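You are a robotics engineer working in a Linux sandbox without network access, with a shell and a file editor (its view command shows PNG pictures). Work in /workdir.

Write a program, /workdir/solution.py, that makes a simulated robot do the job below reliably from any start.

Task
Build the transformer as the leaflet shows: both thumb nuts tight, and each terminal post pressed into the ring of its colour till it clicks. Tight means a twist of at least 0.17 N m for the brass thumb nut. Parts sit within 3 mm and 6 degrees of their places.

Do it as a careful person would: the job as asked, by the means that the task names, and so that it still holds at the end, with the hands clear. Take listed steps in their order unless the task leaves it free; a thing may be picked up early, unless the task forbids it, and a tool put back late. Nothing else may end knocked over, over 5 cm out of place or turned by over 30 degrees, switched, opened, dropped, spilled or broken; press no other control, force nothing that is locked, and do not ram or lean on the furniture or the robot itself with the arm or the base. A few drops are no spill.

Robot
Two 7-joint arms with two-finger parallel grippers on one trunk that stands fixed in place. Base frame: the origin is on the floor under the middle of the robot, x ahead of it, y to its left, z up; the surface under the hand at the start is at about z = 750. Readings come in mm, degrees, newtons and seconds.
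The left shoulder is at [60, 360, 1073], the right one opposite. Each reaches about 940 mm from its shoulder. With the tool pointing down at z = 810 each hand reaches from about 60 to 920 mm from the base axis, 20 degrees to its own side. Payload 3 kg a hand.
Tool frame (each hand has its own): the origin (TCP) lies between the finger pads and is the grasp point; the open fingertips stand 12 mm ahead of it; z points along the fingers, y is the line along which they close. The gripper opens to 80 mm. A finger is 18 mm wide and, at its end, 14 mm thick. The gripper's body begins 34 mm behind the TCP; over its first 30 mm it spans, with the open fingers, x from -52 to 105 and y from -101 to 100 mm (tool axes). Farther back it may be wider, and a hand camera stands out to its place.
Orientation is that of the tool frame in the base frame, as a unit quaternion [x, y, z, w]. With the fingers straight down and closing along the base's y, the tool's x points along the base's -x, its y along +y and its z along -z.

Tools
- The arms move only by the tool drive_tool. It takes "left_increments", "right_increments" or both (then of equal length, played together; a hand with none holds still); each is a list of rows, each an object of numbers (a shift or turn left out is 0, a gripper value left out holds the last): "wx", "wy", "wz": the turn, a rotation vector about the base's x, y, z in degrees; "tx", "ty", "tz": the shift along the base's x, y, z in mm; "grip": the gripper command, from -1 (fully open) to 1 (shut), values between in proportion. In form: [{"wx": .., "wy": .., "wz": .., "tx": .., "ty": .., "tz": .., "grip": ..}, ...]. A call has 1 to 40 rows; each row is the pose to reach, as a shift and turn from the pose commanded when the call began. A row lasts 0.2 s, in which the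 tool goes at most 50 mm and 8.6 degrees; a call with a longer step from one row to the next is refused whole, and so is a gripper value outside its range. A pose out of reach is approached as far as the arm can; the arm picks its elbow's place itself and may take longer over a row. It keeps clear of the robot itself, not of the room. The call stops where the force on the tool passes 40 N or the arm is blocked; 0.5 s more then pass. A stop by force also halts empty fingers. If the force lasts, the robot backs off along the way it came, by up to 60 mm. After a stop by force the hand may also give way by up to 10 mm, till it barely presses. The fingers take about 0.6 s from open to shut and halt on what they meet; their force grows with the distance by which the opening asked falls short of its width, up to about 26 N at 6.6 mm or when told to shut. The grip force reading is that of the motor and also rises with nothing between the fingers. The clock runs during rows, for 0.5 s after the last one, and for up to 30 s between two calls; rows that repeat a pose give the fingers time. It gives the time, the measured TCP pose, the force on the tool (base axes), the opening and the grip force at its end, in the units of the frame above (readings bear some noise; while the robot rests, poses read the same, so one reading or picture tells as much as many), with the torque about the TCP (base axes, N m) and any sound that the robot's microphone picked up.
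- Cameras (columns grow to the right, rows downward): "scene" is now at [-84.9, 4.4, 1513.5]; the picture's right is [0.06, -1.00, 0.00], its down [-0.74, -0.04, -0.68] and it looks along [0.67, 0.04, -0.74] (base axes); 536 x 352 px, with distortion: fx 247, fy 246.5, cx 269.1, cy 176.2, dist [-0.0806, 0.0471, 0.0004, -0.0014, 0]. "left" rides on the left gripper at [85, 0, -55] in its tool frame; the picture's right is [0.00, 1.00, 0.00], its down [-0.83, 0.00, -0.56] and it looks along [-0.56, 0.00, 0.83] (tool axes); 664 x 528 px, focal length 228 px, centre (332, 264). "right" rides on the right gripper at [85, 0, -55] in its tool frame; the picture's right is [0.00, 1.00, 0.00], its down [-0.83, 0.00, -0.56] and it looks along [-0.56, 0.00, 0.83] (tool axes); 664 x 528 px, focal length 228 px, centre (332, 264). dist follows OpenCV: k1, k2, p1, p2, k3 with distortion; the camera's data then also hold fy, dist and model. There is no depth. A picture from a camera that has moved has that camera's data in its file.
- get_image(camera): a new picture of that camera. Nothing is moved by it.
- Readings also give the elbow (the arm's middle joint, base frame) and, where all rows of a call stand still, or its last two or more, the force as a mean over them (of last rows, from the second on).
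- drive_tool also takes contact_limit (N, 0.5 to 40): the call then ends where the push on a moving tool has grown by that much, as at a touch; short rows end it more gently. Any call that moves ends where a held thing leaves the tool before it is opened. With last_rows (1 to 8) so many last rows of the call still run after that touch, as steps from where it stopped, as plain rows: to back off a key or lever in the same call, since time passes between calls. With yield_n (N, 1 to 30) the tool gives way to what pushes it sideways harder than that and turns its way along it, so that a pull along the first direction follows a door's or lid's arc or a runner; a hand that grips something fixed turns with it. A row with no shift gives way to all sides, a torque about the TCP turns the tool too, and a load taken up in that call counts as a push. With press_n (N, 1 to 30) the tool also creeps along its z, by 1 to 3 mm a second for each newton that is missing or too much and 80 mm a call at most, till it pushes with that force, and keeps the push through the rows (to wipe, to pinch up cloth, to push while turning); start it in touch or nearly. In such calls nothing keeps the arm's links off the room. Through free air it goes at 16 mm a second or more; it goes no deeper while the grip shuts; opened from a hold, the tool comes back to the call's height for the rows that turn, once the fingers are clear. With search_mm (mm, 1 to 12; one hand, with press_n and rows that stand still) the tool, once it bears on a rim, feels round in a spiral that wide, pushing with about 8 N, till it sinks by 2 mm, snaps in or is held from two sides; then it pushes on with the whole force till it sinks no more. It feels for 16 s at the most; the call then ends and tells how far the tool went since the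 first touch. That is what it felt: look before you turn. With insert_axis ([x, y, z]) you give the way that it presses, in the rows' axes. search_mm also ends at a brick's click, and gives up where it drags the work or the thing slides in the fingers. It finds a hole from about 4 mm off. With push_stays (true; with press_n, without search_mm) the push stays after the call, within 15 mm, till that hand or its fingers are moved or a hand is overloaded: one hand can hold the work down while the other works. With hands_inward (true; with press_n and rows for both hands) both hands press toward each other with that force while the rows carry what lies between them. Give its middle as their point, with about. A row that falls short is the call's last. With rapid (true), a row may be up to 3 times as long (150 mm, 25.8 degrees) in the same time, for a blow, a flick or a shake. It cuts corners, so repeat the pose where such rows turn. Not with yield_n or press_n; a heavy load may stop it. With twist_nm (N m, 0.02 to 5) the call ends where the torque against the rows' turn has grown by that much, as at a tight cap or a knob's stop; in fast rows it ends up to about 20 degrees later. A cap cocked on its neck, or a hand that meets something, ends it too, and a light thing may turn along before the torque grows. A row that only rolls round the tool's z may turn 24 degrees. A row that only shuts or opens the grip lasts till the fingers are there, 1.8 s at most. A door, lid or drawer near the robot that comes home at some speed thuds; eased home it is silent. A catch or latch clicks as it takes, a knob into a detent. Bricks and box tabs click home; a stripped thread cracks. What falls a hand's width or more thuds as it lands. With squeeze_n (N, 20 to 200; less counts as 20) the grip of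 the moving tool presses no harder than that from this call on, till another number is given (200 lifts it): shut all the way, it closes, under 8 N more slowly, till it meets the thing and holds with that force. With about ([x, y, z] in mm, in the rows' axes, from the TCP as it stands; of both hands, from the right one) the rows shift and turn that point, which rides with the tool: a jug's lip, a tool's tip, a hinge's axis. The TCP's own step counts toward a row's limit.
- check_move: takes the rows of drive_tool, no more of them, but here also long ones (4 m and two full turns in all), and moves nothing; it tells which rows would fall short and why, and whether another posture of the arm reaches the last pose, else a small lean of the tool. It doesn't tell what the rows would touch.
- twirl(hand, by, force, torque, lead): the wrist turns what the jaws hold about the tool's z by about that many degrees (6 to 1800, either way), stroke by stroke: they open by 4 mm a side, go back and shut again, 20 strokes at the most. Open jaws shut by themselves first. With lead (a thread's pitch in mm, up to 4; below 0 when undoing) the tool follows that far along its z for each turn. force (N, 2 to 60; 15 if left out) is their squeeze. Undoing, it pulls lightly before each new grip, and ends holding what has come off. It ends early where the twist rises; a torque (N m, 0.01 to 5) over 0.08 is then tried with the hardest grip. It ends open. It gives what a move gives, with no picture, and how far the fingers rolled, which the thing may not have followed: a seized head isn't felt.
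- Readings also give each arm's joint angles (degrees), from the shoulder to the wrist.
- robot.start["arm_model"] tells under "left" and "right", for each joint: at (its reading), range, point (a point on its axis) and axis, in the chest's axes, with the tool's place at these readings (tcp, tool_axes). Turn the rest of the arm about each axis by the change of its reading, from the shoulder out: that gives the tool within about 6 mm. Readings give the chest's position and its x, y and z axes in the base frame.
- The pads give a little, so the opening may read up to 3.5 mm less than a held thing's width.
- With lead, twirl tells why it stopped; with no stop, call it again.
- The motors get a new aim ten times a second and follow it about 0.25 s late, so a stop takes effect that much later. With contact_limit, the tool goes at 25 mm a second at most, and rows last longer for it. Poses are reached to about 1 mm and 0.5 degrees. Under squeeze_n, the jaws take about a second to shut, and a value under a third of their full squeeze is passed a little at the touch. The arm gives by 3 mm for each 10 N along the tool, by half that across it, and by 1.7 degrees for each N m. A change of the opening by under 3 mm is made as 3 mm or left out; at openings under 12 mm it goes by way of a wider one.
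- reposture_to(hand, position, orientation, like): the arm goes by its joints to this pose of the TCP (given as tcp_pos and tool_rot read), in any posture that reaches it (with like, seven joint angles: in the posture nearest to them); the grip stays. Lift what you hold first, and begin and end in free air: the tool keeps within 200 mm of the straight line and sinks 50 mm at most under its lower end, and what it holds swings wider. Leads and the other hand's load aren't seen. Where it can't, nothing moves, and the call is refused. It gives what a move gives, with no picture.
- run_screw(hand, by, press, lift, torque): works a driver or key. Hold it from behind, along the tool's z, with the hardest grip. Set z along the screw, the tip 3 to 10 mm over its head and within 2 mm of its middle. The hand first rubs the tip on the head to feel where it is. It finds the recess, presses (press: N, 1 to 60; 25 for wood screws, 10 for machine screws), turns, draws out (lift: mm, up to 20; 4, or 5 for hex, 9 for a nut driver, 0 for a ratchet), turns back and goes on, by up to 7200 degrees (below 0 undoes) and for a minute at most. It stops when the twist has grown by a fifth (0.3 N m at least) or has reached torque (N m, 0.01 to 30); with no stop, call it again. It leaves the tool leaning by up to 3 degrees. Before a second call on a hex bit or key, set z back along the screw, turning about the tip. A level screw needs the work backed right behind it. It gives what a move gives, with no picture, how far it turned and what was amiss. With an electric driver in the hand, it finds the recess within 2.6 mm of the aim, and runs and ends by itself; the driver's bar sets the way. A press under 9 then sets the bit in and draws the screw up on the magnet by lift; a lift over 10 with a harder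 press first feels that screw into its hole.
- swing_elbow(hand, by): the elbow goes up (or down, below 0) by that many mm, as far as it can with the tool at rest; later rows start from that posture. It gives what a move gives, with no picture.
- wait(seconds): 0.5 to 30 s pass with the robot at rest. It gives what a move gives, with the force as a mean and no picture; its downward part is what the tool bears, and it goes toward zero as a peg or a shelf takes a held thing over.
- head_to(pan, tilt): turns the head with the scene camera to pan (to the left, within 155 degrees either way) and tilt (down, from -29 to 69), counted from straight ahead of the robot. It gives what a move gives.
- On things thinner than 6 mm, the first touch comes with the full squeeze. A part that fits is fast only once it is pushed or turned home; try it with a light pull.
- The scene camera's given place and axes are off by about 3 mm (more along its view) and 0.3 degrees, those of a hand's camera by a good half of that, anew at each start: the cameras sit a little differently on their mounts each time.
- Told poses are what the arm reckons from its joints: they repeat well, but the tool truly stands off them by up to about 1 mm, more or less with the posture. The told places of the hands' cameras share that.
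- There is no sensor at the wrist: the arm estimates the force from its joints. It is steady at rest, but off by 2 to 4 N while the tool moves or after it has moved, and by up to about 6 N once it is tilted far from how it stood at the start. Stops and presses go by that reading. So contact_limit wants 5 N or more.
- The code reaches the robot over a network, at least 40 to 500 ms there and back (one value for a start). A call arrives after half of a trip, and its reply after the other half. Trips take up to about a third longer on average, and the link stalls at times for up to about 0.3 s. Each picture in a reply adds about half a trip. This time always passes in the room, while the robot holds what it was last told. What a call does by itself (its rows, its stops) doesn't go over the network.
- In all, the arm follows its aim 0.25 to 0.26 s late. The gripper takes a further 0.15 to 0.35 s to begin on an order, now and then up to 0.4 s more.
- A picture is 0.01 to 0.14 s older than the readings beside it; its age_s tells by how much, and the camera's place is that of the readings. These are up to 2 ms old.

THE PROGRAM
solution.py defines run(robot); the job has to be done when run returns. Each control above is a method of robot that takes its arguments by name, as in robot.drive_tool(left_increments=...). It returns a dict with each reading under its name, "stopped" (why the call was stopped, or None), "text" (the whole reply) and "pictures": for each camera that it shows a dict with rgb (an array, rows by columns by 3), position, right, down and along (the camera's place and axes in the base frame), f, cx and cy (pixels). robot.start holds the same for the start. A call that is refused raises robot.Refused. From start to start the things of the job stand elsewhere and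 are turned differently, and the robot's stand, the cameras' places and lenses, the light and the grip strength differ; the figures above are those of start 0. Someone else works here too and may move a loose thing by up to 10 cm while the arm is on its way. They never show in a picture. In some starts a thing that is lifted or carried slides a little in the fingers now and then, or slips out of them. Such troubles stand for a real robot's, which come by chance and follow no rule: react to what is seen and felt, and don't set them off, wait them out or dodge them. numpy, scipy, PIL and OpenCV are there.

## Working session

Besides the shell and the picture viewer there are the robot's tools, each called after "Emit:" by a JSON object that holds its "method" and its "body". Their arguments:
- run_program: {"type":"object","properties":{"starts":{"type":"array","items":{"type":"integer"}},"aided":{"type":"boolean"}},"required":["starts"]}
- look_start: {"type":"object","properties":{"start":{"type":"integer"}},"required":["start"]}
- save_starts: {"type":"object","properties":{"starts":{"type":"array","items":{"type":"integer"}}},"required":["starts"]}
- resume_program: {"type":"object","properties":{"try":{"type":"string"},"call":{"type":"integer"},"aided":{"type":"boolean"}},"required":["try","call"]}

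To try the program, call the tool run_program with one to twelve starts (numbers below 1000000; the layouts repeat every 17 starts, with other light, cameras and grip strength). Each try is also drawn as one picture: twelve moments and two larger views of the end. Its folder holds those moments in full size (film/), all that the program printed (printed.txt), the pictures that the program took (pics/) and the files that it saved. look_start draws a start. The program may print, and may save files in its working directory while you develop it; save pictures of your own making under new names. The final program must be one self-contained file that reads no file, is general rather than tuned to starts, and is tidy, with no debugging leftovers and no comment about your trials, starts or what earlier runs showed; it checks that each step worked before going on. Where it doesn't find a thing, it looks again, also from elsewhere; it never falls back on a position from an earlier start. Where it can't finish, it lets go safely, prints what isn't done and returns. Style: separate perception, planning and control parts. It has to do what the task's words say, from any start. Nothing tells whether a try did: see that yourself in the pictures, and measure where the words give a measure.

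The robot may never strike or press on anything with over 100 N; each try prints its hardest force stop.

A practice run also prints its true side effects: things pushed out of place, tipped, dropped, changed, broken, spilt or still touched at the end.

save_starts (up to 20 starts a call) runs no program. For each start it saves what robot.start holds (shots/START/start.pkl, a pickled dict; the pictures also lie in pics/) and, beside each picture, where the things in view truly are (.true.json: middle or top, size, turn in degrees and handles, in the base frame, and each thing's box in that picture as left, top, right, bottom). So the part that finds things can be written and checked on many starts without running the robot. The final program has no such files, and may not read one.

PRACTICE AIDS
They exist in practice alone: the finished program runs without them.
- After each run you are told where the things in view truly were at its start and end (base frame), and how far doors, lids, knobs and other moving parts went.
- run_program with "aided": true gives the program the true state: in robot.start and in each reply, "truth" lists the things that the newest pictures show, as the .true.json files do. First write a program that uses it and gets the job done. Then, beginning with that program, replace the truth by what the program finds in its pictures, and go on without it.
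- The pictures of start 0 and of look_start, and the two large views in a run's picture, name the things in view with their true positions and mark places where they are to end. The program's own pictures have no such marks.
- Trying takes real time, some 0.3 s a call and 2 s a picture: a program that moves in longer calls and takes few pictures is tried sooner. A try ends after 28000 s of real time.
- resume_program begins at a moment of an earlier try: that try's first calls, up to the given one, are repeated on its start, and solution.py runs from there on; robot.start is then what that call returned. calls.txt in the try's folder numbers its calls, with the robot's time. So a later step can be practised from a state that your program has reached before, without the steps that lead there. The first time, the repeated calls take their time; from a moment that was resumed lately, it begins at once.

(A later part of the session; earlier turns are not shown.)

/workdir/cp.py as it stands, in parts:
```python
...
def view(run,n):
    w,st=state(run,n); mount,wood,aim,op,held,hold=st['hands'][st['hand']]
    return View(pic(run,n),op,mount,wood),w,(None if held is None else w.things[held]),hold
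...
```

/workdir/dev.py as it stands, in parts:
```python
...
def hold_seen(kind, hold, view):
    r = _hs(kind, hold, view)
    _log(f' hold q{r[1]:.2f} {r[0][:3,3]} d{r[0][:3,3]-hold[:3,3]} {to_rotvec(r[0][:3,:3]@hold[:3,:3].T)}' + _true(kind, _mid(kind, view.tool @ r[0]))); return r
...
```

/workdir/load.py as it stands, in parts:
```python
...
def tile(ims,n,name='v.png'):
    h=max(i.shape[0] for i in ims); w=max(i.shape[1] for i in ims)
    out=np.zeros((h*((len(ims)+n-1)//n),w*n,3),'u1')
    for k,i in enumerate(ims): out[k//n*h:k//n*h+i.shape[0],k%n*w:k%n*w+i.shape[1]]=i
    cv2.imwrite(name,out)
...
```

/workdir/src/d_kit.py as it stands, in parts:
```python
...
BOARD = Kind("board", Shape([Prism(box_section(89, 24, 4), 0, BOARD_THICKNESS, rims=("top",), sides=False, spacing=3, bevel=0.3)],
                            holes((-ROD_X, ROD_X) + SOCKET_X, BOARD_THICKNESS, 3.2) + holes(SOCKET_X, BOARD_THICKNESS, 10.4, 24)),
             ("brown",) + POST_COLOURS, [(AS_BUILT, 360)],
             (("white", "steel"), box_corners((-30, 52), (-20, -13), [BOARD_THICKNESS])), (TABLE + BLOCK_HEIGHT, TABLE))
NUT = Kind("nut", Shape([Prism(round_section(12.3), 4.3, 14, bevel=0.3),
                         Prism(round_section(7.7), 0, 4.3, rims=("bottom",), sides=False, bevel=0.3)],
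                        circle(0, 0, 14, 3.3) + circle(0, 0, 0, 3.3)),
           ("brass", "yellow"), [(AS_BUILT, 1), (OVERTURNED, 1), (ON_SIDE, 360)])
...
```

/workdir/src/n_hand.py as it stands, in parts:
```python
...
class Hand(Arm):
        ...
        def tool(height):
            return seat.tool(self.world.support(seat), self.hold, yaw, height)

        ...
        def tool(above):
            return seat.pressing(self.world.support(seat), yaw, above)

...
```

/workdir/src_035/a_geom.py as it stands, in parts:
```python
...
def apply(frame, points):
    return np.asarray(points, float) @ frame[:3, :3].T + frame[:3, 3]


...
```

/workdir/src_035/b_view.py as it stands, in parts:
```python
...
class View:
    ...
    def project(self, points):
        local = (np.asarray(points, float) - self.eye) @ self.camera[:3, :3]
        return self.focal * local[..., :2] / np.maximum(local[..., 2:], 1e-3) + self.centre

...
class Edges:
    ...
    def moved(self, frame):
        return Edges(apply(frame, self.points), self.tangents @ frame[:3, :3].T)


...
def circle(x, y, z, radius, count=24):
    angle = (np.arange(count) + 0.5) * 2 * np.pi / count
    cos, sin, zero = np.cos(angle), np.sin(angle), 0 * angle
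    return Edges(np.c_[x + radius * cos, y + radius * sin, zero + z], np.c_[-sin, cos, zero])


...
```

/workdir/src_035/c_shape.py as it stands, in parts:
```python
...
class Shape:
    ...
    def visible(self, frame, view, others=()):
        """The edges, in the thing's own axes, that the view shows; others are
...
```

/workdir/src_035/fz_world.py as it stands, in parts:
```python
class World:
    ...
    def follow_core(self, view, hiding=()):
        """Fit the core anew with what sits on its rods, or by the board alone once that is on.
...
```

Emit:
{"method": "run_program", "body": {"starts": [1742,1743,1744,1745,1746,1747,1748,1749,1750,1756]}}

```text
start 1742: the program ran to its end; ended at 1514 s after 683 calls; force stops 0; side effects: none; picture: runs/040_start1742/film.png
truly, at the start (base frame, mm): transformer core middle [648.0, 47.0, 820.0], turned -91.0 degrees; green spacer middle [645.0, 278.0, 755.0], turned -121.0 degrees; green spacer middle [464.0, 350.0, 755.0], turned 102.0 degrees; bare copper coil middle [768.0, 264.0, 762.0], turned 138.0 degrees; bare copper coil middle [679.0, 402.0, 762.0], turned 127.0 degrees; green spacer middle [532.0, 177.0, 755.0], turned -109.0 degrees; green spacer middle [522.0, 13.0, 755.0], turned 95.0 degrees; taped coil middle [587.0, 437.0, 760.0], turned 98.0 degrees; taped coil middle [406.0, 188.0, 760.0], turned -6.0 degrees; core yoke middle [741.0, 110.0, 758.0], turned -89.0 degrees; porcelain sleeve middle [604.0, -119.0, 757.0], turned -172.0 degrees; porcelain sleeve middle [591.0, -206.0, 757.0], turned -5.0 degrees; terminal board middle [712.0, -234.0, 766.0], turned -88.0 degrees; brass thumb nut middle [709.0, -100.0, 757.0], turned 159.0 degrees; brass thumb nut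 middle [605.0, -375.0, 757.0], turned -92.0 degrees; green terminal post middle [451.0, 17.0, 757.0], turned 36.0 degrees
truly, at the end (base frame, mm): transformer core middle [648.0, 47.0, 820.0], turned -91.0 degrees; green spacer middle [649.0, 82.0, 783.0], turned 179.0 degrees; green spacer middle [647.0, 13.0, 817.0], turned 89.0 degrees; bare copper coil middle [649.0, 82.0, 800.0], turned 88.0 degrees; bare copper coil middle [647.0, 12.0, 800.0], turned 179.0 degrees; green spacer middle [647.0, 13.0, 783.0], turned -2.0 degrees; green spacer middle [649.0, 82.0, 817.0], turned -2.0 degrees; taped coil middle [649.0, 82.0, 832.0], turned 89.0 degrees; taped coil middle [647.0, 13.0, 832.0], turned -1.0 degrees; core yoke middle [648.0, 48.0, 853.0], turned 89.0 degrees; porcelain sleeve middle [647.0, -28.0, 868.0], turned 67.0 degrees; terminal board middle [648.0, 48.0, 879.0], turned -91.0 degrees; brass thumb nut middle [646.0, -29.0, 890.0], turned -113.0 degrees; brass thumb nut middle [650.0, 123.0, 890.0], turned 180.0 degrees; green terminal post middle [648.0, 26.0, 888.0], turned -79.0 degrees; black terminal post middle [649.0, 92.0, 888.0], turned 121.0 degrees
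The transformer is built: both nuts are tight and all five posts have clicked home.

start 1743: the program ran to its end; ended at 2688 s after 1040 calls; force stops 1, the hardest at 40 N; side effects: tf nut1 on the floor; picture: runs/040_start1743/film.png
truly, at the start (base frame, mm): transformer core middle [646.0, -30.0, 820.0], turned -89.0 degrees; green spacer middle [451.0, -42.0, 755.0], turned 37.0 degrees; green spacer middle [460.0, 145.0, 755.0], turned 104.0 degrees; bare copper coil middle [645.0, 176.0, 762.0], turned 80.0 degrees; bare copper coil middle [626.0, 319.0, 762.0], turned 63.0 degrees; green spacer middle [548.0, -25.0, 755.0], turned 179.0 degrees; green spacer middle [710.0, 276.0, 755.0], turned -1.0 degrees; taped coil middle [793.0, 279.0, 760.0], turned -179.0 degrees; taped coil middle [745.0, 114.0, 760.0], turned 169.0 degrees; core yoke middle [784.0, -29.0, 758.0], turned -89.0 degrees; porcelain sleeve middle [575.0, -185.0, 757.0], turned 59.0 degrees; porcelain sleeve middle [459.0, -304.0, 757.0], turned 174.0 degrees; terminal board middle [721.0, -286.0, 766.0], turned -90.0 degrees; brass thumb nut middle [845.0, -279.0, 757.0], turned -19.0 degrees; brass thumb nut middle [797.0, -205.0, 757.0], turned 44.0 degrees; green terminal post middle [550.0, -299.0, 757.0], turned 142.0 degrees
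truly, at the end (base frame, mm): transformer core middle [631.0, 126.0, 820.0], turned -68.0 degrees; green spacer middle [645.0, 94.0, 817.0], turned -158.0 degrees; green spacer middle [645.0, 94.0, 783.0], turned 22.0 degrees; bare copper coil middle [619.0, 158.0, 800.0], turned 22.0 degrees; bare copper coil middle [645.0, 93.0, 800.0], turned 112.0 degrees; green spacer middle [619.0, 158.0, 817.0], turned 112.0 degrees; green spacer middle [619.0, 158.0, 783.0], turned -68.0 degrees; taped coil middle [619.0, 158.0, 832.0], turned -158.0 degrees; taped coil middle [645.0, 94.0, 832.0], turned -158.0 degrees; core yoke middle [632.0, 126.0, 853.0], turned -68.0 degrees; porcelain sleeve middle [603.0, 197.0, 868.0], turned -159.0 degrees; porcelain sleeve middle [660.0, 56.0, 868.0], turned -79.0 degrees; terminal board middle [650.0, 138.0, 876.0], turned -51.0 degrees; brass thumb nut middle [603.0, 197.0, 891.0], turned 119.0 degrees; green terminal post middle [550.0, -299.0, 757.0], turned 142.0 degrees; black terminal post middle [743.0, 22.0, 757.0], turned 19.0 degrees
Stopped: the nut is not where it was. Not done: put on the right nut at 133 mm; turn down the right nut at 133 mm; tighten the left nut at 133 mm; tighten the right nut at 133 mm; put the posts into their rings

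start 1744: the program ran to its end; ended at 1599 s after 672 calls; force stops 0; side effects: none; picture: runs/040_start1744/film.png
truly, at the start (base frame, mm): transformer core middle [703.0, 7.0, 820.0], turned -86.0 degrees; green spacer middle [503.0, 73.0, 755.0], turned 56.0 degrees; green spacer middle [559.0, 191.0, 755.0], turned 107.0 degrees; bare copper coil middle [684.0, 360.0, 762.0], turned -129.0 degrees; bare copper coil middle [893.0, 278.0, 762.0], turned 27.0 degrees; green spacer middle [665.0, 147.0, 755.0], turned -180.0 degrees; green spacer middle [436.0, 198.0, 755.0], turned 155.0 degrees; taped coil middle [647.0, 238.0, 760.0], turned -141.0 degrees; taped coil middle [786.0, 183.0, 760.0], turned -144.0 degrees; core yoke middle [828.0, 4.0, 758.0], turned -99.0 degrees; porcelain sleeve middle [586.0, 5.0, 757.0], turned -91.0 degrees; porcelain sleeve middle [571.0, -132.0, 757.0], turned 62.0 degrees; terminal board middle [806.0, -280.0, 766.0], turned -98.0 degrees; brass thumb nut middle [549.0, -54.0, 757.0], turned -168.0 degrees; brass thumb nut middle [777.0, -451.0, 757.0], turned 28.0 degrees; green terminal post middle [502.0, -11.0, 757.0], turned -19.0 degrees
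truly, at the end (base frame, mm): transformer core middle [702.0, 6.0, 820.0], turned -87.0 degrees; green spacer middle [704.0, -28.0, 783.0], turned 3.0 degrees; green spacer middle [700.0, 41.0, 783.0], turned 3.0 degrees; bare copper coil middle [700.0, 41.0, 800.0], turned 94.0 degrees; bare copper coil middle [705.0, -28.0, 800.0], turned -176.0 degrees; green spacer middle [700.0, 41.0, 817.0], turned -177.0 degrees; green spacer middle [705.0, -28.0, 817.0], turned 3.0 degrees; taped coil middle [705.0, -29.0, 832.0], turned 93.0 degrees; taped coil middle [700.0, 41.0, 832.0], turned -86.0 degrees; core yoke middle [702.0, 6.0, 853.0], turned -87.0 degrees; porcelain sleeve middle [708.0, -69.0, 868.0], turned -13.0 degrees; terminal board middle [703.0, 6.0, 879.0], turned -87.0 degrees; brass thumb nut middle [698.0, 82.0, 890.0], turned -140.0 degrees; brass thumb nut middle [707.0, -70.0, 890.0], turned 155.0 degrees; green terminal post middle [704.0, -15.0, 888.0], turned -38.0 degrees; black terminal post middle [700.0, 50.0, 888.0], turned 110.0 degrees
The transformer is built: both nuts are tight and all five posts have clicked home.

start 1745: the program ran to its end; ended at 1339 s after 527 calls; force stops 0; side effects: none; picture: runs/040_start1745/film.png
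truly, at the start (base frame, mm): transformer core middle [704.0, -123.0, 820.0], turned -102.0 degrees; green spacer middle [653.0, 287.0, 755.0], turned -136.0 degrees; green spacer middle [533.0, 179.0, 755.0], turned 54.0 degrees; bare copper coil middle [568.0, -167.0, 762.0], turned -177.0 degrees; bare copper coil middle [524.0, 58.0, 762.0], turned 27.0 degrees; green spacer middle [634.0, 105.0, 755.0], turned -140.0 degrees; green spacer middle [615.0, 199.0, 755.0], turned 102.0 degrees; taped coil middle [752.0, 191.0, 760.0], turned -170.0 degrees; taped coil middle [770.0, 62.0, 760.0], turned 133.0 degrees; core yoke middle [494.0, -38.0, 758.0], turned 15.0 degrees; porcelain sleeve middle [588.0, -347.0, 757.0], turned -31.0 degrees; porcelain sleeve middle [759.0, -570.0, 757.0], turned 173.0 degrees; terminal board middle [728.0, -380.0, 766.0], turned -90.0 degrees; brass thumb nut middle [797.0, -289.0, 757.0], turned 27.0 degrees; brass thumb nut middle [559.0, -498.0, 757.0], turned -67.0 degrees; green terminal post middle [680.0, -365.0, 757.0], turned 85.0 degrees
truly, at the end (base frame, mm): transformer core middle [703.0, -123.0, 820.0], turned -102.0 degrees; green spacer middle [711.0, -89.0, 817.0], turned 78.0 degrees; green spacer middle [695.0, -157.0, 783.0], turned 79.0 degrees; bare copper coil middle [710.0, -89.0, 800.0], turned 78.0 degrees; bare copper coil middle [696.0, -156.0, 800.0], turned -12.0 degrees; green spacer middle [711.0, -89.0, 783.0], turned 78.0 degrees; green spacer middle [695.0, -156.0, 817.0], turned 168.0 degrees; taped coil middle [710.0, -88.0, 832.0], turned 78.0 degrees; taped coil middle [695.0, -156.0, 832.0], turned -12.0 degrees; core yoke middle [703.0, -122.0, 853.0], turned 78.0 degrees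; porcelain sleeve middle [687.0, -196.0, 868.0], turned 32.0 degrees; terminal board middle [703.0, -122.0, 879.0], turned -102.0 degrees; brass thumb nut middle [719.0, -48.0, 890.0], turned -17.0 degrees; brass thumb nut middle [687.0, -197.0, 890.0], turned 78.0 degrees; green terminal post middle [698.0, -144.0, 888.0], turned -88.0 degrees; black terminal post middle [712.0, -79.0, 888.0], turned -59.0 degrees
The transformer is built: both nuts are tight and all five posts have clicked home.

start 1746: the program ran to its end; ended at 1527 s after 548 calls; force stops 1, the hardest at 40 N; side effects: none; picture: runs/040_start1746/film.png
truly, at the start (base frame, mm): transformer core middle [652.0, -147.0, 820.0], turned -82.0 degrees; green spacer middle [446.0, 77.0, 755.0], turned -76.0 degrees; green spacer middle [464.0, 215.0, 755.0], turned 60.0 degrees; bare copper coil middle [532.0, 43.0, 762.0], turned -122.0 degrees; bare copper coil middle [673.0, 271.0, 762.0], turned -169.0 degrees; green spacer middle [791.0, 198.0, 755.0], turned 67.0 degrees; green spacer middle [679.0, 6.0, 755.0], turned 82.0 degrees; taped coil middle [582.0, 261.0, 760.0], turned -78.0 degrees; taped coil middle [624.0, 147.0, 760.0], turned -40.0 degrees; core yoke middle [750.0, -132.0, 758.0], turned -97.0 degrees; porcelain sleeve middle [517.0, -258.0, 757.0], turned 175.0 degrees; porcelain sleeve middle [504.0, -94.0, 757.0], turned 27.0 degrees; terminal board middle [725.0, -378.0, 766.0], turned -87.0 degrees; brass thumb nut middle [797.0, -289.0, 757.0], turned -57.0 degrees; brass thumb nut middle [532.0, -408.0, 757.0], turned -66.0 degrees; green terminal post middle [799.0, -399.0, 757.0], turned -160.0 degrees
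truly, at the end (base frame, mm): transformer core middle [653.0, -147.0, 820.0], turned -82.0 degrees; green spacer middle [658.0, -181.0, 783.0], turned 8.0 degrees; green spacer middle [658.0, -181.0, 817.0], turned -172.0 degrees; bare copper coil middle [658.0, -182.0, 800.0], turned -172.0 degrees; bare copper coil middle [649.0, -113.0, 800.0], turned 98.0 degrees; green spacer middle [648.0, -113.0, 783.0], turned -82.0 degrees; green spacer middle [649.0, -113.0, 817.0], turned 98.0 degrees; taped coil middle [658.0, -181.0, 832.0], turned -172.0 degrees; taped coil middle [649.0, -113.0, 832.0], turned -172.0 degrees; core yoke middle [654.0, -146.0, 853.0], turned -82.0 degrees; porcelain sleeve middle [664.0, -222.0, 868.0], turned -119.0 degrees; porcelain sleeve middle [644.0, -72.0, 868.0], turned -70.0 degrees; terminal board middle [653.0, -147.0, 879.0], turned -83.0 degrees; brass thumb nut middle [643.0, -72.0, 890.0], turned -94.0 degrees; brass thumb nut middle [663.0, -222.0, 890.0], turned 44.0 degrees; green terminal post middle [656.0, -169.0, 888.0], turned -77.0 degrees
The transformer is built: both nuts are tight and all five posts have clicked home.

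start 1747: the program ran to its end; ended at 1514 s after 612 calls; force stops 0; side effects: none; picture: runs/040_start1747/film.png
truly, at the start (base frame, mm): transformer core middle [689.0, 19.0, 820.0], turned -93.0 degrees; green spacer middle [534.0, 13.0, 755.0], turned -176.0 degrees; green spacer middle [812.0, 287.0, 755.0], turned -111.0 degrees; bare copper coil middle [626.0, 222.0, 762.0], turned -97.0 degrees; bare copper coil middle [811.0, 425.0, 762.0], turned 164.0 degrees; green spacer middle [590.0, 109.0, 755.0], turned -14.0 degrees; green spacer middle [793.0, 189.0, 755.0], turned 90.0 degrees; taped coil middle [660.0, 394.0, 760.0], turned 85.0 degrees; taped coil middle [510.0, 188.0, 760.0], turned 84.0 degrees; core yoke middle [789.0, 9.0, 758.0], turned -87.0 degrees; porcelain sleeve middle [606.0, -18.0, 757.0], turned -177.0 degrees; porcelain sleeve middle [837.0, -194.0, 757.0], turned -72.0 degrees; terminal board middle [760.0, -207.0, 766.0], turned -89.0 degrees; brass thumb nut middle [548.0, -128.0, 757.0], turned 165.0 degrees; brass thumb nut middle [482.0, -82.0, 757.0], turned 92.0 degrees; green terminal post middle [647.0, 154.0, 757.0], turned 169.0 degrees
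truly, at the end (base frame, mm): transformer core middle [689.0, 19.0, 820.0], turned -94.0 degrees; green spacer middle [687.0, -15.0, 817.0], turned -94.0 degrees; green spacer middle [691.0, 53.0, 817.0], turned 176.0 degrees; bare copper coil middle [687.0, -16.0, 800.0], turned -4.0 degrees; bare copper coil middle [691.0, 54.0, 800.0], turned 176.0 degrees; green spacer middle [687.0, -15.0, 783.0], turned 87.0 degrees; green spacer middle [691.0, 53.0, 783.0], turned -4.0 degrees; taped coil middle [691.0, 54.0, 832.0], turned -4.0 degrees; taped coil middle [687.0, -16.0, 832.0], turned -4.0 degrees; core yoke middle [689.0, 20.0, 853.0], turned -94.0 degrees; porcelain sleeve middle [684.0, -57.0, 868.0], turned -2.0 degrees; terminal board middle [689.0, 19.0, 879.0], turned -94.0 degrees; brass thumb nut middle [693.0, 95.0, 890.0], turned -113.0 degrees; brass thumb nut middle [684.0, -57.0, 890.0], turned 135.0 degrees; green terminal post middle [688.0, -3.0, 888.0], turned -65.0 degrees; black terminal post middle [692.0, 63.0, 888.0], turned -76.0 degrees
The transformer is built: both nuts are tight and all five posts have clicked home.

start 1748: the program ran to its end; ended at 1372 s after 560 calls; force stops 0; side effects: none; picture: runs/040_start1748/film.png
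truly, at the start (base frame, mm): transformer core middle [533.0, 55.0, 820.0], turned -138.0 degrees; green spacer middle [727.0, -27.0, 755.0], turned 136.0 degrees; green spacer middle [716.0, 175.0, 755.0], turned 84.0 degrees; bare copper coil middle [688.0, 96.0, 762.0], turned 46.0 degrees; bare copper coil middle [460.0, 274.0, 762.0], turned 33.0 degrees; green spacer middle [569.0, 423.0, 755.0], turned 39.0 degrees; green spacer middle [826.0, 216.0, 755.0], turned 25.0 degrees; taped coil middle [618.0, 253.0, 760.0], turned 70.0 degrees; taped coil middle [783.0, 315.0, 760.0], turned -99.0 degrees; core yoke middle [809.0, 41.0, 758.0], turned -94.0 degrees; porcelain sleeve middle [687.0, -95.0, 757.0], turned 72.0 degrees; porcelain sleeve middle [606.0, -358.0, 757.0], turned 110.0 degrees; terminal board middle [814.0, -245.0, 766.0], turned -89.0 degrees; brass thumb nut middle [746.0, -382.0, 757.0], turned 10.0 degrees; brass thumb nut middle [419.0, -315.0, 757.0], turned 57.0 degrees; green terminal post middle [560.0, -147.0, 757.0], turned 3.0 degrees
truly, at the end (base frame, mm): transformer core middle [533.0, 55.0, 820.0], turned -138.0 degrees; green spacer middle [507.0, 32.0, 783.0], turned -139.0 degrees; bare copper coil middle [559.0, 78.0, 800.0], turned 41.0 degrees; bare copper coil middle [507.0, 32.0, 800.0], turned -138.0 degrees; green spacer middle [507.0, 32.0, 817.0], turned 42.0 degrees; taped coil middle [507.0, 33.0, 832.0], turned 132.0 degrees; taped coil middle [558.0, 78.0, 832.0], turned 41.0 degrees; core yoke middle [532.0, 55.0, 853.0], turned 42.0 degrees; terminal board middle [533.0, 55.0, 879.0], turned -138.0 degrees; brass thumb nut middle [590.0, 106.0, 890.0], turned 95.0 degrees; brass thumb nut middle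 [476.0, 5.0, 890.0], turned -102.0 degrees; green terminal post middle [517.0, 41.0, 888.0], turned -94.0 degrees; black terminal post middle [566.0, 85.0, 888.0], turned 55.0 degrees; blue terminal post middle [500.0, 26.0, 888.0], turned -140.0 degrees; red terminal post middle [549.0, 70.0, 888.0], turned -103.0 degrees; yellow terminal post middle [533.0, 55.0, 888.0], turned 18.0 degrees
The transformer is built: both nuts are tight and all five posts have clicked home.

start 1749: the program ran to its end; ended at 1391 s after 529 calls; force stops 0; side effects: none; picture: runs/040_start1749/film.png
truly, at the start (base frame, mm): transformer core middle [648.0, -130.0, 820.0], turned -90.0 degrees; green spacer middle [483.0, -268.0, 755.0], turned 73.0 degrees; green spacer middle [786.0, 140.0, 755.0], turned 153.0 degrees; bare copper coil middle [561.0, 20.0, 762.0], turned -104.0 degrees; bare copper coil middle [680.0, 260.0, 762.0], turned 60.0 degrees; green spacer middle [479.0, 95.0, 755.0], turned 39.0 degrees; green spacer middle [767.0, 55.0, 755.0], turned 81.0 degrees; taped coil middle [694.0, 25.0, 760.0], turned -1.0 degrees; taped coil middle [686.0, 109.0, 760.0], turned 176.0 degrees; core yoke middle [763.0, -122.0, 758.0], turned -93.0 degrees; porcelain sleeve middle [519.0, -355.0, 757.0], turned -140.0 degrees; porcelain sleeve middle [586.0, -535.0, 757.0], turned 74.0 degrees; terminal board middle [734.0, -380.0, 766.0], turned -101.0 degrees; brass thumb nut middle [543.0, -550.0, 757.0], turned 102.0 degrees; brass thumb nut middle [771.0, -252.0, 757.0], turned 81.0 degrees; green terminal post middle [530.0, -114.0, 757.0], turned -159.0 degrees
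truly, at the end (base frame, mm): transformer core middle [647.0, -130.0, 820.0], turned -90.0 degrees; green spacer middle [648.0, -165.0, 817.0], turned 90.0 degrees; green spacer middle [647.0, -95.0, 783.0], turned 90.0 degrees; bare copper coil middle [648.0, -165.0, 800.0], turned -90.0 degrees; bare copper coil middle [647.0, -95.0, 800.0], turned -90.0 degrees; green spacer middle [648.0, -165.0, 783.0], turned 90.0 degrees; green spacer middle [648.0, -95.0, 817.0], turned 0.0 degrees; taped coil middle [648.0, -165.0, 832.0], turned 0.0 degrees; taped coil middle [648.0, -94.0, 832.0], turned -180.0 degrees; core yoke middle [648.0, -130.0, 853.0], turned -90.0 degrees; porcelain sleeve middle [648.0, -205.0, 868.0], turned -80.0 degrees; porcelain sleeve middle [647.0, -54.0, 868.0], turned 90.0 degrees; terminal board middle [648.0, -130.0, 879.0], turned -90.0 degrees; brass thumb nut middle [647.0, -206.0, 890.0], turned -83.0 degrees; brass thumb nut middle [647.0, -54.0, 890.0], turned 0.0 degrees; green terminal post middle [648.0, -152.0, 888.0], turned -59.0 degrees
The transformer is built: both nuts are tight and all five posts have clicked home.

start 1750: the program ran to its end; ended at 1554 s after 608 calls; force stops 0; side effects: none; picture: runs/040_start1750/film.png
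truly, at the start (base frame, mm): transformer core middle [698.0, -30.0, 820.0], turned -90.0 degrees; green spacer middle [546.0, -155.0, 755.0], turned 61.0 degrees; green spacer middle [744.0, 232.0, 755.0], turned -39.0 degrees; bare copper coil middle [650.0, 377.0, 762.0], turned 67.0 degrees; bare copper coil middle [811.0, 313.0, 762.0], turned 106.0 degrees; green spacer middle [487.0, 345.0, 755.0], turned -17.0 degrees; green spacer middle [784.0, 115.0, 755.0], turned -36.0 degrees; taped coil middle [505.0, 157.0, 760.0], turned -65.0 degrees; taped coil middle [628.0, 176.0, 760.0], turned 148.0 degrees; core yoke middle [537.0, 16.0, 758.0], turned 153.0 degrees; porcelain sleeve middle [542.0, -446.0, 757.0], turned 2.0 degrees; porcelain sleeve middle [638.0, -320.0, 757.0], turned 78.0 degrees; terminal board middle [768.0, -277.0, 766.0], turned -88.0 degrees; brass thumb nut middle [621.0, -254.0, 757.0], turned 135.0 degrees; brass thumb nut middle [636.0, -188.0, 757.0], turned 155.0 degrees; green terminal post middle [597.0, -73.0, 757.0], turned -102.0 degrees
truly, at the end (base frame, mm): transformer core middle [695.0, 116.0, 820.0], turned -91.0 degrees; green spacer middle [694.0, 81.0, 783.0], turned 179.0 degrees; green spacer middle [696.0, 151.0, 783.0], turned -91.0 degrees; bare copper coil middle [695.0, 82.0, 800.0], turned 179.0 degrees; bare copper coil middle [696.0, 151.0, 800.0], turned -1.0 degrees; green spacer middle [695.0, 82.0, 817.0], turned -1.0 degrees; taped coil middle [695.0, 81.0, 832.0], turned -1.0 degrees; taped coil middle [697.0, 151.0, 832.0], turned 89.0 degrees; core yoke middle [696.0, 115.0, 853.0], turned 89.0 degrees; porcelain sleeve middle [694.0, 41.0, 868.0], turned 71.0 degrees; terminal board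 middle [696.0, 117.0, 879.0], turned -92.0 degrees; brass thumb nut middle [694.0, 40.0, 890.0], turned -104.0 degrees; brass thumb nut middle [697.0, 192.0, 890.0], turned 21.0 degrees; green terminal post middle [695.0, 95.0, 888.0], turned -77.0 degrees; black terminal post middle [697.0, 161.0, 888.0], turned -59.0 degrees; blue terminal post middle [694.0, 73.0, 888.0], turned -93.0 degrees
The transformer is built: both nuts are tight and all five posts have clicked home.

start 1756: the program ran to its end; ended at 1505 s after 647 calls; force stops 0; side effects: none; picture: runs/040_start1756/film.png
truly, at the start (base frame, mm): transformer core middle [693.0, -34.0, 820.0], turned 95.0 degrees; green spacer middle [569.0, 69.0, 755.0], turned 23.0 degrees; green spacer middle [606.0, 299.0, 755.0], turned -148.0 degrees; bare copper coil middle [716.0, 116.0, 762.0], turned -94.0 degrees; bare copper coil middle [684.0, 283.0, 762.0], turned -92.0 degrees; green spacer middle [638.0, 202.0, 755.0], turned 39.0 degrees; green spacer middle [780.0, 250.0, 755.0], turned 50.0 degrees; taped coil middle [800.0, 353.0, 760.0], turned -51.0 degrees; taped coil middle [793.0, -2.0, 760.0], turned 91.0 degrees; core yoke middle [485.0, -16.0, 758.0], turned 90.0 degrees; porcelain sleeve middle [630.0, -271.0, 757.0], turned 133.0 degrees; porcelain sleeve middle [806.0, -137.0, 757.0], turned -60.0 degrees; terminal board middle [789.0, -260.0, 766.0], turned -93.0 degrees; brass thumb nut middle [753.0, -430.0, 757.0], turned -77.0 degrees; brass thumb nut middle [544.0, -295.0, 757.0], turned -115.0 degrees; green terminal post middle [607.0, -358.0, 757.0], turned 82.0 degrees
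truly, at the end (base frame, mm): transformer core middle [651.0, -59.0, 820.0], turned 100.0 degrees; green spacer middle [658.0, -93.0, 783.0], turned 101.0 degrees; green spacer middle [658.0, -92.0, 817.0], turned -79.0 degrees; bare copper coil middle [645.0, -25.0, 800.0], turned -80.0 degrees; bare copper coil middle [658.0, -92.0, 800.0], turned 11.0 degrees; green spacer middle [645.0, -24.0, 817.0], turned -80.0 degrees; green spacer middle [645.0, -24.0, 783.0], turned 100.0 degrees; taped coil middle [645.0, -24.0, 832.0], turned 7.0 degrees; taped coil middle [658.0, -93.0, 832.0], turned 99.0 degrees; core yoke middle [651.0, -58.0, 853.0], turned 100.0 degrees; porcelain sleeve middle [665.0, -133.0, 868.0], turned -69.0 degrees; terminal board middle [651.0, -58.0, 879.0], turned -79.0 degrees; brass thumb nut middle [637.0, 16.0, 890.0], turned 29.0 degrees; brass thumb nut middle [665.0, -133.0, 890.0], turned -138.0 degrees; green terminal post middle [655.0, -80.0, 888.0], turned -33.0 degrees; blue terminal post middle [660.0, -101.0, 888.0], turned -81.0 degrees
The transformer is built: both nuts are tight and all five posts have clicked home.
```

```bash
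cd /workdir && sed -n '/ADVANCE.*the yoke/,$p' runs/040_start1743/log.txt | grep -E "^[A-Z]| follow [^r]| review|swing | height|STOP.*(40 N|left the)| core | perched" | grep -v "^ADVANCE\|^CLEAR" | sed -e 's/ J [-0-9 ]*/ /' -e 's/  */ /g' | cut -c1-125 | head -90
```

```text
TAKE left yoke [782.8 -28.2 750. ] 91.0 TOUCH 79
 follow yoke 117 True q0.80 [783.2 -28.2 750. ] 91.1 rest0
DRAG to [743.4 160.9 750. ] 101.6
 follow yoke 117 True q0.82 [731.5 157.5 750. ] 92.1 rest0
TAKE left yoke [731.5 157.5 750. ] 92.1 yaw0 l0.0 s0.0 r0.0 a0 g7 
 follow yoke 117 True q0.90 [731.8 156.3 750. ] 91.8 rest0
OVER x0 yaw180
 core True q0.79 [646.5 -29.8 750. ] -88.9
 height 135.1 (seat 95.0 entry 141.0)
 height 135.1 (seat 95.0 entry 141.0)
 swing 0.2 q0.65
 height 135.1 (seat 95.0 entry 141.0)
 height 95.1 (seat 95.0 entry 141.0)
 height 95.1 (seat 95.0 entry 141.0)
TAKE left sleeve [ 574.8 -184.3 750. ] -0.5 yaw15 l0.0 s0.0 r0.0 a0 g7 
 follow sleeve 42 True q0.78 [ 576.2 -184.9 750. ] -0.2 rest0
OVER x-76.0 yaw210
 core True q0.68 [646.7 -30.3 750. ] -89.0
 height 130.4 (seat 111.0 entry 141.0)
 height 130.4 (seat 111.0 entry 141.0)
 height 111.6 (seat 111.0 entry 141.0)
 height 111.6 (seat 111.0 entry 141.0)
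TAKE right sleeve [ 459.3 -303.6 750. ] 0.9 yaw150 l0.0 s0.0 r0.0 a0 g7 
 follow sleeve 42 True q0.89 [ 458.5 -303.5 750. ] 0.6 rest0
OVER x76.0 yaw165
 core True q0.81 [646.5 -28.3 750. ] -89.1
 height 130.3 (seat 111.0 entry 141.0)
 height 130.3 (seat 111.0 entry 141.0)
 height 111.0 (seat 111.0 entry 141.0)
 height 111.0 (seat 111.0 entry 141.0)
TAKE right board [ 721.5 -285.3 762. ] -89.4 yaw0 l0.0 s0.0 r0.0 a0 g7 
 follow board 121 True q0.85 [ 721.3 -285.1 762. ] -89.6 rest0
OVER x0 yaw0
 core True q0.65 [646.1 -29. 750. ] -89.1
 height 135.5 (seat 125.0 entry 141.0)
 height 135.5 (seat 125.0 entry 141.0)
 swing 0.1 q0.80
 height 135.5 (seat 125.0 entry 141.0)
 height 125.3 (seat 125.0 entry 141.0)
 height 125.3 (seat 125.0 entry 141.0)
TAKE right nut [ 797.3 -204.3 750. ] -0.2 yaw165 l0.0 s0.0 r0.0 a0 g7 
 follow nut 43 True q0.85 [ 796.1 -204. 750. ] -0.7 rest0
OVER x-76.0 yaw165
 core True q0.77 [647.3 -28.1 750. ] -88.8
 height 133.0 (seat 133.0 entry 141.0)
TROUBLE the nut is not where it was
 review missing ['nut'] 
 review missing ['nut'] 
 review missing ['nut'] 
SURVEY nut q0.85 missing ['nut']
 review missing ['nut'] 
 review missing ['nut'] 
 review missing ['nut'] 
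 perched nut q0.58 [657.4 -36.6 872.2] -130.1
TAKE right nut [ 844.8 -277.9 750. ] 0.0 yaw105 l0.0 s0.0 r0.0 a0 g7 
 follow nut 43 True q0.85 [ 844.5 -277.2 750. ] -0.3 rest0
OVER x-76.0 yaw210
 core True q0.79 [647.6 -28.2 750. ] -88.9
 height 135.5 (seat 133.0 entry 141.0)
TROUBLE the nut is not where it was
 review missing [] 
TAKE left nut [630.7 121.3 750. ] 0.4 yaw210 l-50 s0.0 r0.0 a0.0 g7.0 
 follow nut 43 True q0.76 [631.7 121.9 750. ] 0.3 rest1
DOWN [590. 150. 750.] -165.0
 follow nut 43 True q0.74 [591.2 151.3 750. ] -42.9 rest2
TAKE right nut [591.2 151.3 750. ] -42.9 yaw180 l0 s0 r0 a0 g7 
 follow nut 43 True q0.84 [590.4 150.1 750. ] -44.4 rest2
DOWN [590. 150. 750.] 165.0
 follow nut 43 True q0.78 [592.5 149.3 750. ] 163.4 rest2
TAKE left nut [592.5 149.3 750. ] 163.4 yaw90 l-50 s0.0 r0.0 a0.0 g7.0 
 follow nut 43 True q0.83 [593.8 148.5 750. ] 164.8 rest2
DOWN [590. 150. 750.] -45.0
 follow nut 43 True q0.72 [593.7 153.7 750. ] -45.2 rest0
TAKE right nut [593.7 153.7 750. ] -45.2 yaw195 l0.0 s0.0 r0.0 a0 g7 
 follow nut 43 True q0.90 [591.3 153.8 750. ] -45.2 rest0
OVER x-76.0 yaw120
 core True q0.83 [646.5 -28.3 750. ] -89.0
 height 138.9 (seat 133.0 entry 141.0)
TAKE left board [646.5 -28.3 875. ] -89.0 yaw180 l0.0 s0.0 r0.0 a0 g7 
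 core True q0.93 [646.3 -29.1 750. ] -89.0
DRAG to [724.4 16.7 875. ] -89.0
 core False q0.24 [724.4 16.7 750. ] -89.0
TROUBLE the core is not where it was
 review missing [] 
 core False q0.34 [724.4 16.7 750. ] -89.0
 core True q0.82 [670.5 -6.3 750. ] -89.0
 core True q0.82 [670.4 -6.3 750. ] -88.9
 core False q0.44 [807.4 -50.3 750. ] -49.7
 core False q0.17 [843.4 213.7 750. ] -175.1
 core False q0.27 [729.6 53.9 750. ] -145.8
```

```bash
cd /workdir && f=runs/040_start1743/log.txt; for n in $(grep -n "height 133.0 (seat 133\|height 135.5 (seat 133" $f | cut -d: -f1); do sed -n "$((n-11)),$((n+2))p" $f | grep -v image | sed -e 's/ J [-0-9 ]*/ /' -e 's/  */ /g' -e 's/stopped in row//' | cut -c1-250; echo; done; grep -n "perched\|SURVEY" $f | head -3; sed -n '/DRAG to \[724.4/,+3p' $f | sed -e 's/ J [-0-9 ]*/ /' | cut -c1-200
```

```text
 #316 t620 r 14r [645.4 48.2 930.5] F [ 0.3 0.1 -0.4] op 24.4 
 hold q0.82 [-0.1 0. 14.5] d[-0.1 0. -0.3] [-0. -0. 0.]
 core True q0.77 [647.3 -28.1 750. ] -88.8
 #318 t622 r 1r [645. 48. 921.8] F [0.3 0.8 0.2] op 24.4 
 #319 t623 r 3r {'contact_limit': 14.0} [645.3 48.2 909.2] F [ 0.6 0.3 -0.8] op 24.4 
 #320 t624 r 1r [645.6 48.2 915.5] F [ 0.3 1.2 -1.6] op 24.4 
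 #321 t625 r 2r {'contact_limit': 14.0} [645.4 48.2 909.4] F [ 0.6 1.2 -0.4] op 24.4 
 settled err [-0.3 0.4 -0.1] off [ 0.3 -0.3 0.2]
 #322 t627 r 6r {'contact_limit': 14.0} [646. 49. 904.8] F [0.3 1.3 6.5] op 24.4 
 #323 t635 r 2r {'press_n': 8, 'search_mm': 3} [647.4 52.2 897.5] F [ 1.2 1.1 -1. ] op 24.4 STOP  2 (right hand): it sank and bears again, or is held from two sides the right tool went since the first touch: [1.3, 3.1, -7.4]
 height 133.0 (seat 133.0 entry 141.0)
 #324 t656 r twirl {'by': 1800.0, 'force': 15, 'torque': 0.15, 'lead': 1.0} [644. 50.6 895.8] F [0.7 0.9 0.9] op 5.5 STOP the grip shut on nothing heard: thud, thud fingers rolled: 140.0 strokes: 2
TROUBLE the nut is not where it was

 #379 t777 r 24r [645.4 47.7 932. ] F [ 1.1 -0.1 0.3] op 24.1 
 hold q0.83 [-0.2 0. 14.8] d[-0. 0. -0.6] [-0. -0. -0.]
 core True q0.79 [647.6 -28.2 750. ] -88.9
 #381 t779 r 1r [646.3 47.7 922. ] F [ 0.6 -0.4 0.4] op 24.1 
 #382 t780 r 3r {'contact_limit': 14.0} [645.7 48. 909.6] F [-0.1 0.2 1.4] op 24.1 
 #383 t781 r 1r [646.1 47.5 916.2] F [0.1 0.3 0. ] op 24.1 
 #384 t782 r 2r {'contact_limit': 14.0} [645.9 47.5 910.2] F [0.3 0.8 0.8] op 24.1 
 settled err [-0.1 -0.1 0.4] off [ 0.2 -0.3 0.2]
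 #385 t784 r 6r {'contact_limit': 14.0} [646.5 48.4 905.2] F [-0.7 -0.7 8.2] op 24.1 
 #386 t791 r 2r {'press_n': 8, 'search_mm': 3} [648.8 52.1 900.3] F [-0.2 0.1 2.2] op 23.7 STOP  2 (right hand): it sank and bears again, or is held from two sides the right tool went since the first touch: [2.2, 3.8, -5.0]
 height 135.5 (seat 133.0 entry 141.0)
 #387 t812 r twirl {'by': 1800.0, 'force': 15, 'torque': 0.15, 'lead': 1.0} [645. 45.5 900.1] F [ 0.8 -0.1 -0.1] op 5.5 STOP the grip shut on nothing heard: thud fingers rolled: 120.0 strokes: 2
TROUBLE the nut is not where it was

25:SURVEY  missing []
520:SURVEY nut q0.85 missing ['nut']
536: perched nut q0.58 [657.4 -36.6 872.2] -130.1
DRAG to [724.4  16.7 875. ] -89.0
  #470 t1217 l 1r  [645.9 -29.2 888.2] F [-1.2 -1.1  3.2] op 47.7 
  #471 t1220 l 13r  [720.5  11.  891.6] F [-9.8 -5.7  6.2] op 47.2 
  #472 t1222 l 1r  [716.3  10.6 890.8] F [-7.1  1.3 -0.3] op 63.6 
```

```bash
cd /workdir && export OMP_NUM_THREADS=1 && ./build.sh && sed -n 28,80p src/d_kit.py; cat > t76.py <<'EOF'
from bench import *
def show(run,n,x):
    v,w,held,hold=view(run,n); hold=hold_seen(held.kind,hold,v)[0]
    w.follow_core(v,[(held.kind.shape,v.tool@hold)])
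    c=w.core.frame
    rod=circle(x,0,141,3).moved(c)+circle(x,0,133,3.6).moved(c)
    nut=NUT.shape.visible(v.tool@hold,v,[]).moved(v.tool@hold)
    p=v.project(apply(c,(x,0,150))).astype(int); z=6; r=42
    im=cv2.resize(gam(v.rgb.astype('u1')[p[1]-r:p[1]+r,p[0]-r:p[0]+r,::-1]),None,fx=z,fy=z,interpolation=cv2.INTER_CUBIC)
    e=BOARD.shape.visible(w.board.frame,v,[]).moved(w.board.frame)
    for q in v.project((rod+nut+e).points): cv2.circle(im,tuple(np.round((q-p+r+0.5)*z-0.5).astype(int)),1,(255,0,255),-1)
    return im[::-1,::-1]
if __name__=='__main__': tile([show(a.split(':')[0],int(a.split(':')[1]),-76) for a in sys.argv[1:]],2)
EOF
python3 t76.py 040_start1743:317 040_start1743:380 035_start1732:327 035_start1732:359
```

```text
    the usual ones first. The accent, (colours, corners), is a patch that tells its two ends apart."""

    def __init__(self, name, shape, colours, rests, accent=None, levels=(TABLE,)):
        self.name, self.shape, self.colours, self.accent, self.levels = name, shape, colours, accent, levels
        self.rests = [Rest(shape, *rest) for rest in rests]
        self.height, self.large = shape.corners[:, 2].max(), shape.radius > 30


def holes(xs, z, radius, count=16):
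    return sum((circle(x, 0, z, radius, count) for x in xs), NO_EDGES)


def ring_kind(name, height, colours):
    shape = Shape([Prism(box_section(25, 25, 9), 0, height, spacing=2)],
                  rectangle(11.35, 11.35, height, corner=1) + rectangle(11.35, 11.35, 0, corner=1))
    return Kind(name, shape, colours, [(AS_BUILT, 90), (ON_SIDE, 180)])


def post_kind(colour):
    shape = Shape([Prism(round_section(POST_RADIUS, count=24), 0, POST_HEIGHT, spacing=1.2, bevel=0.25),
                   Prism(round_section(2.8, count=12), -PIN_LENGTH, 0, rims=("bottom",), spacing=1.0, bevel=0.25)])
    colours = {"black": ("black", "steel", "dark"), "yellow": ("yellow", "brass")}.get(colour, (colour,))
    return Kind(colour + " post", shape, colours, [(ON_END, 360), (OVERTURNED, 1)], (("brass", "yellow"), shape.prisms[1].corners))


CORE = Kind("core", Shape(
    [Prism(box_section(94.4, 44.5, 4.5), 0, 6.4, sides=False, spacing=3),
     Prism(box_section(68, 20), 6, 28, rims=(), sides=False)]
    + [Prism(box_section(LIMB_HALF, LIMB_HALF, 0, x), 30, LIMB_SHOULDER, rims=("top",), spacing=2) for x in (-LIMB_X, LIMB_X)]
    + [Prism(round_section(2.8, x, 24), 30, ROD_TOP - 2, rims=(), spacing=3) for x in (-ROD_X, ROD_X)],
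    rectangle(9.2, 9.2, LIMB_TOP, x=-LIMB_X, spacing=1) + rectangle(9.2, 9.2, LIMB_TOP, x=LIMB_X, spacing=1)
    + holes((-ROD_X, ROD_X), ROD_TOP, 1.8, 24) + holes((-ROD_X, ROD_X), THREAD_END, 2.9, 24)),
    ("slate", "steel", "black"), [(AS_BUILT, 180)])
SPACER = ring_kind("spacer", 10, ("moss",))
COPPER_COIL = ring_kind("copper coil", 24, ("copper", "sheen"))
TAPED_COIL = ring_kind("taped coil", 20, ("yellow", "brass"))
YOKE = Kind("yoke", Shape([Prism(box_section(86, 11), 0, 16, rims=("top",), spacing=3, bevel=0.1)], holes((-ROD_X, ROD_X), 16, 3.3)),
            ("steel", "slate", "black", "white"), [(AS_BUILT, 180)])
SLEEVE = Kind("sleeve", Shape([Prism(round_section(9.85), 0, 14, bevel=0.2)]),
              ("white", "steel"), [(AS_BUILT, 1), (ON_SIDE, 180)])
BOARD = Kind("board", Shape([Prism(box_section(89, 24, 4), 0, BOARD_THICKNESS, rims=("top",), sides=False, spacing=3, bevel=0.3)],
                            holes((-ROD_X, ROD_X) + SOCKET_X, BOARD_THICKNESS, 3.2) + holes(SOCKET_X, BOARD_THICKNESS, 10.4, 24)),
             ("brown",) + POST_COLOURS, [(AS_BUILT, 360)],
             (("white", "steel"), box_corners((-30, 52), (-20, -13), [BOARD_THICKNESS])), (TABLE + BLOCK_HEIGHT, TABLE))
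NUT = Kind("nut", Shape([Prism(round_section(12.3), 4.3, 14, bevel=0.3),
                         Prism(round_section(7.7), 0, 4.3, rims=("bottom",), sides=False, bevel=0.3)],
                        circle(0, 0, 14, 3.3) + circle(0, 0, 0, 3.3)),
           ("brass", "yellow"), [(AS_BUILT, 1), (OVERTURNED, 1), (ON_SIDE, 360)])
POSTS = {colour: post_kind(colour) for colour in POST_COLOURS}
RACK = Kind("rack", Shape([Prism(box_section(100, 18, 3), 0, 14, rims=("top",), sides=False, spacing=3)],
                          holes((-80, -40, 0, 40, 80), 14, 3.5)), ("pale",), [(AS_BUILT, 180)])
BLOCK = Kind("block", Shape([Prism(box_section(60, 12), 0, BLOCK_HEIGHT)]), ("pale",), [(AS_BUILT, 180)])
KIT = [CORE, BOARD, YOKE, RACK] + [TAPED_COIL, COPPER_COIL] * 2 + [SPACER] * 4 + [SLEEVE, NUT] * 2 + list(POSTS.values())
```

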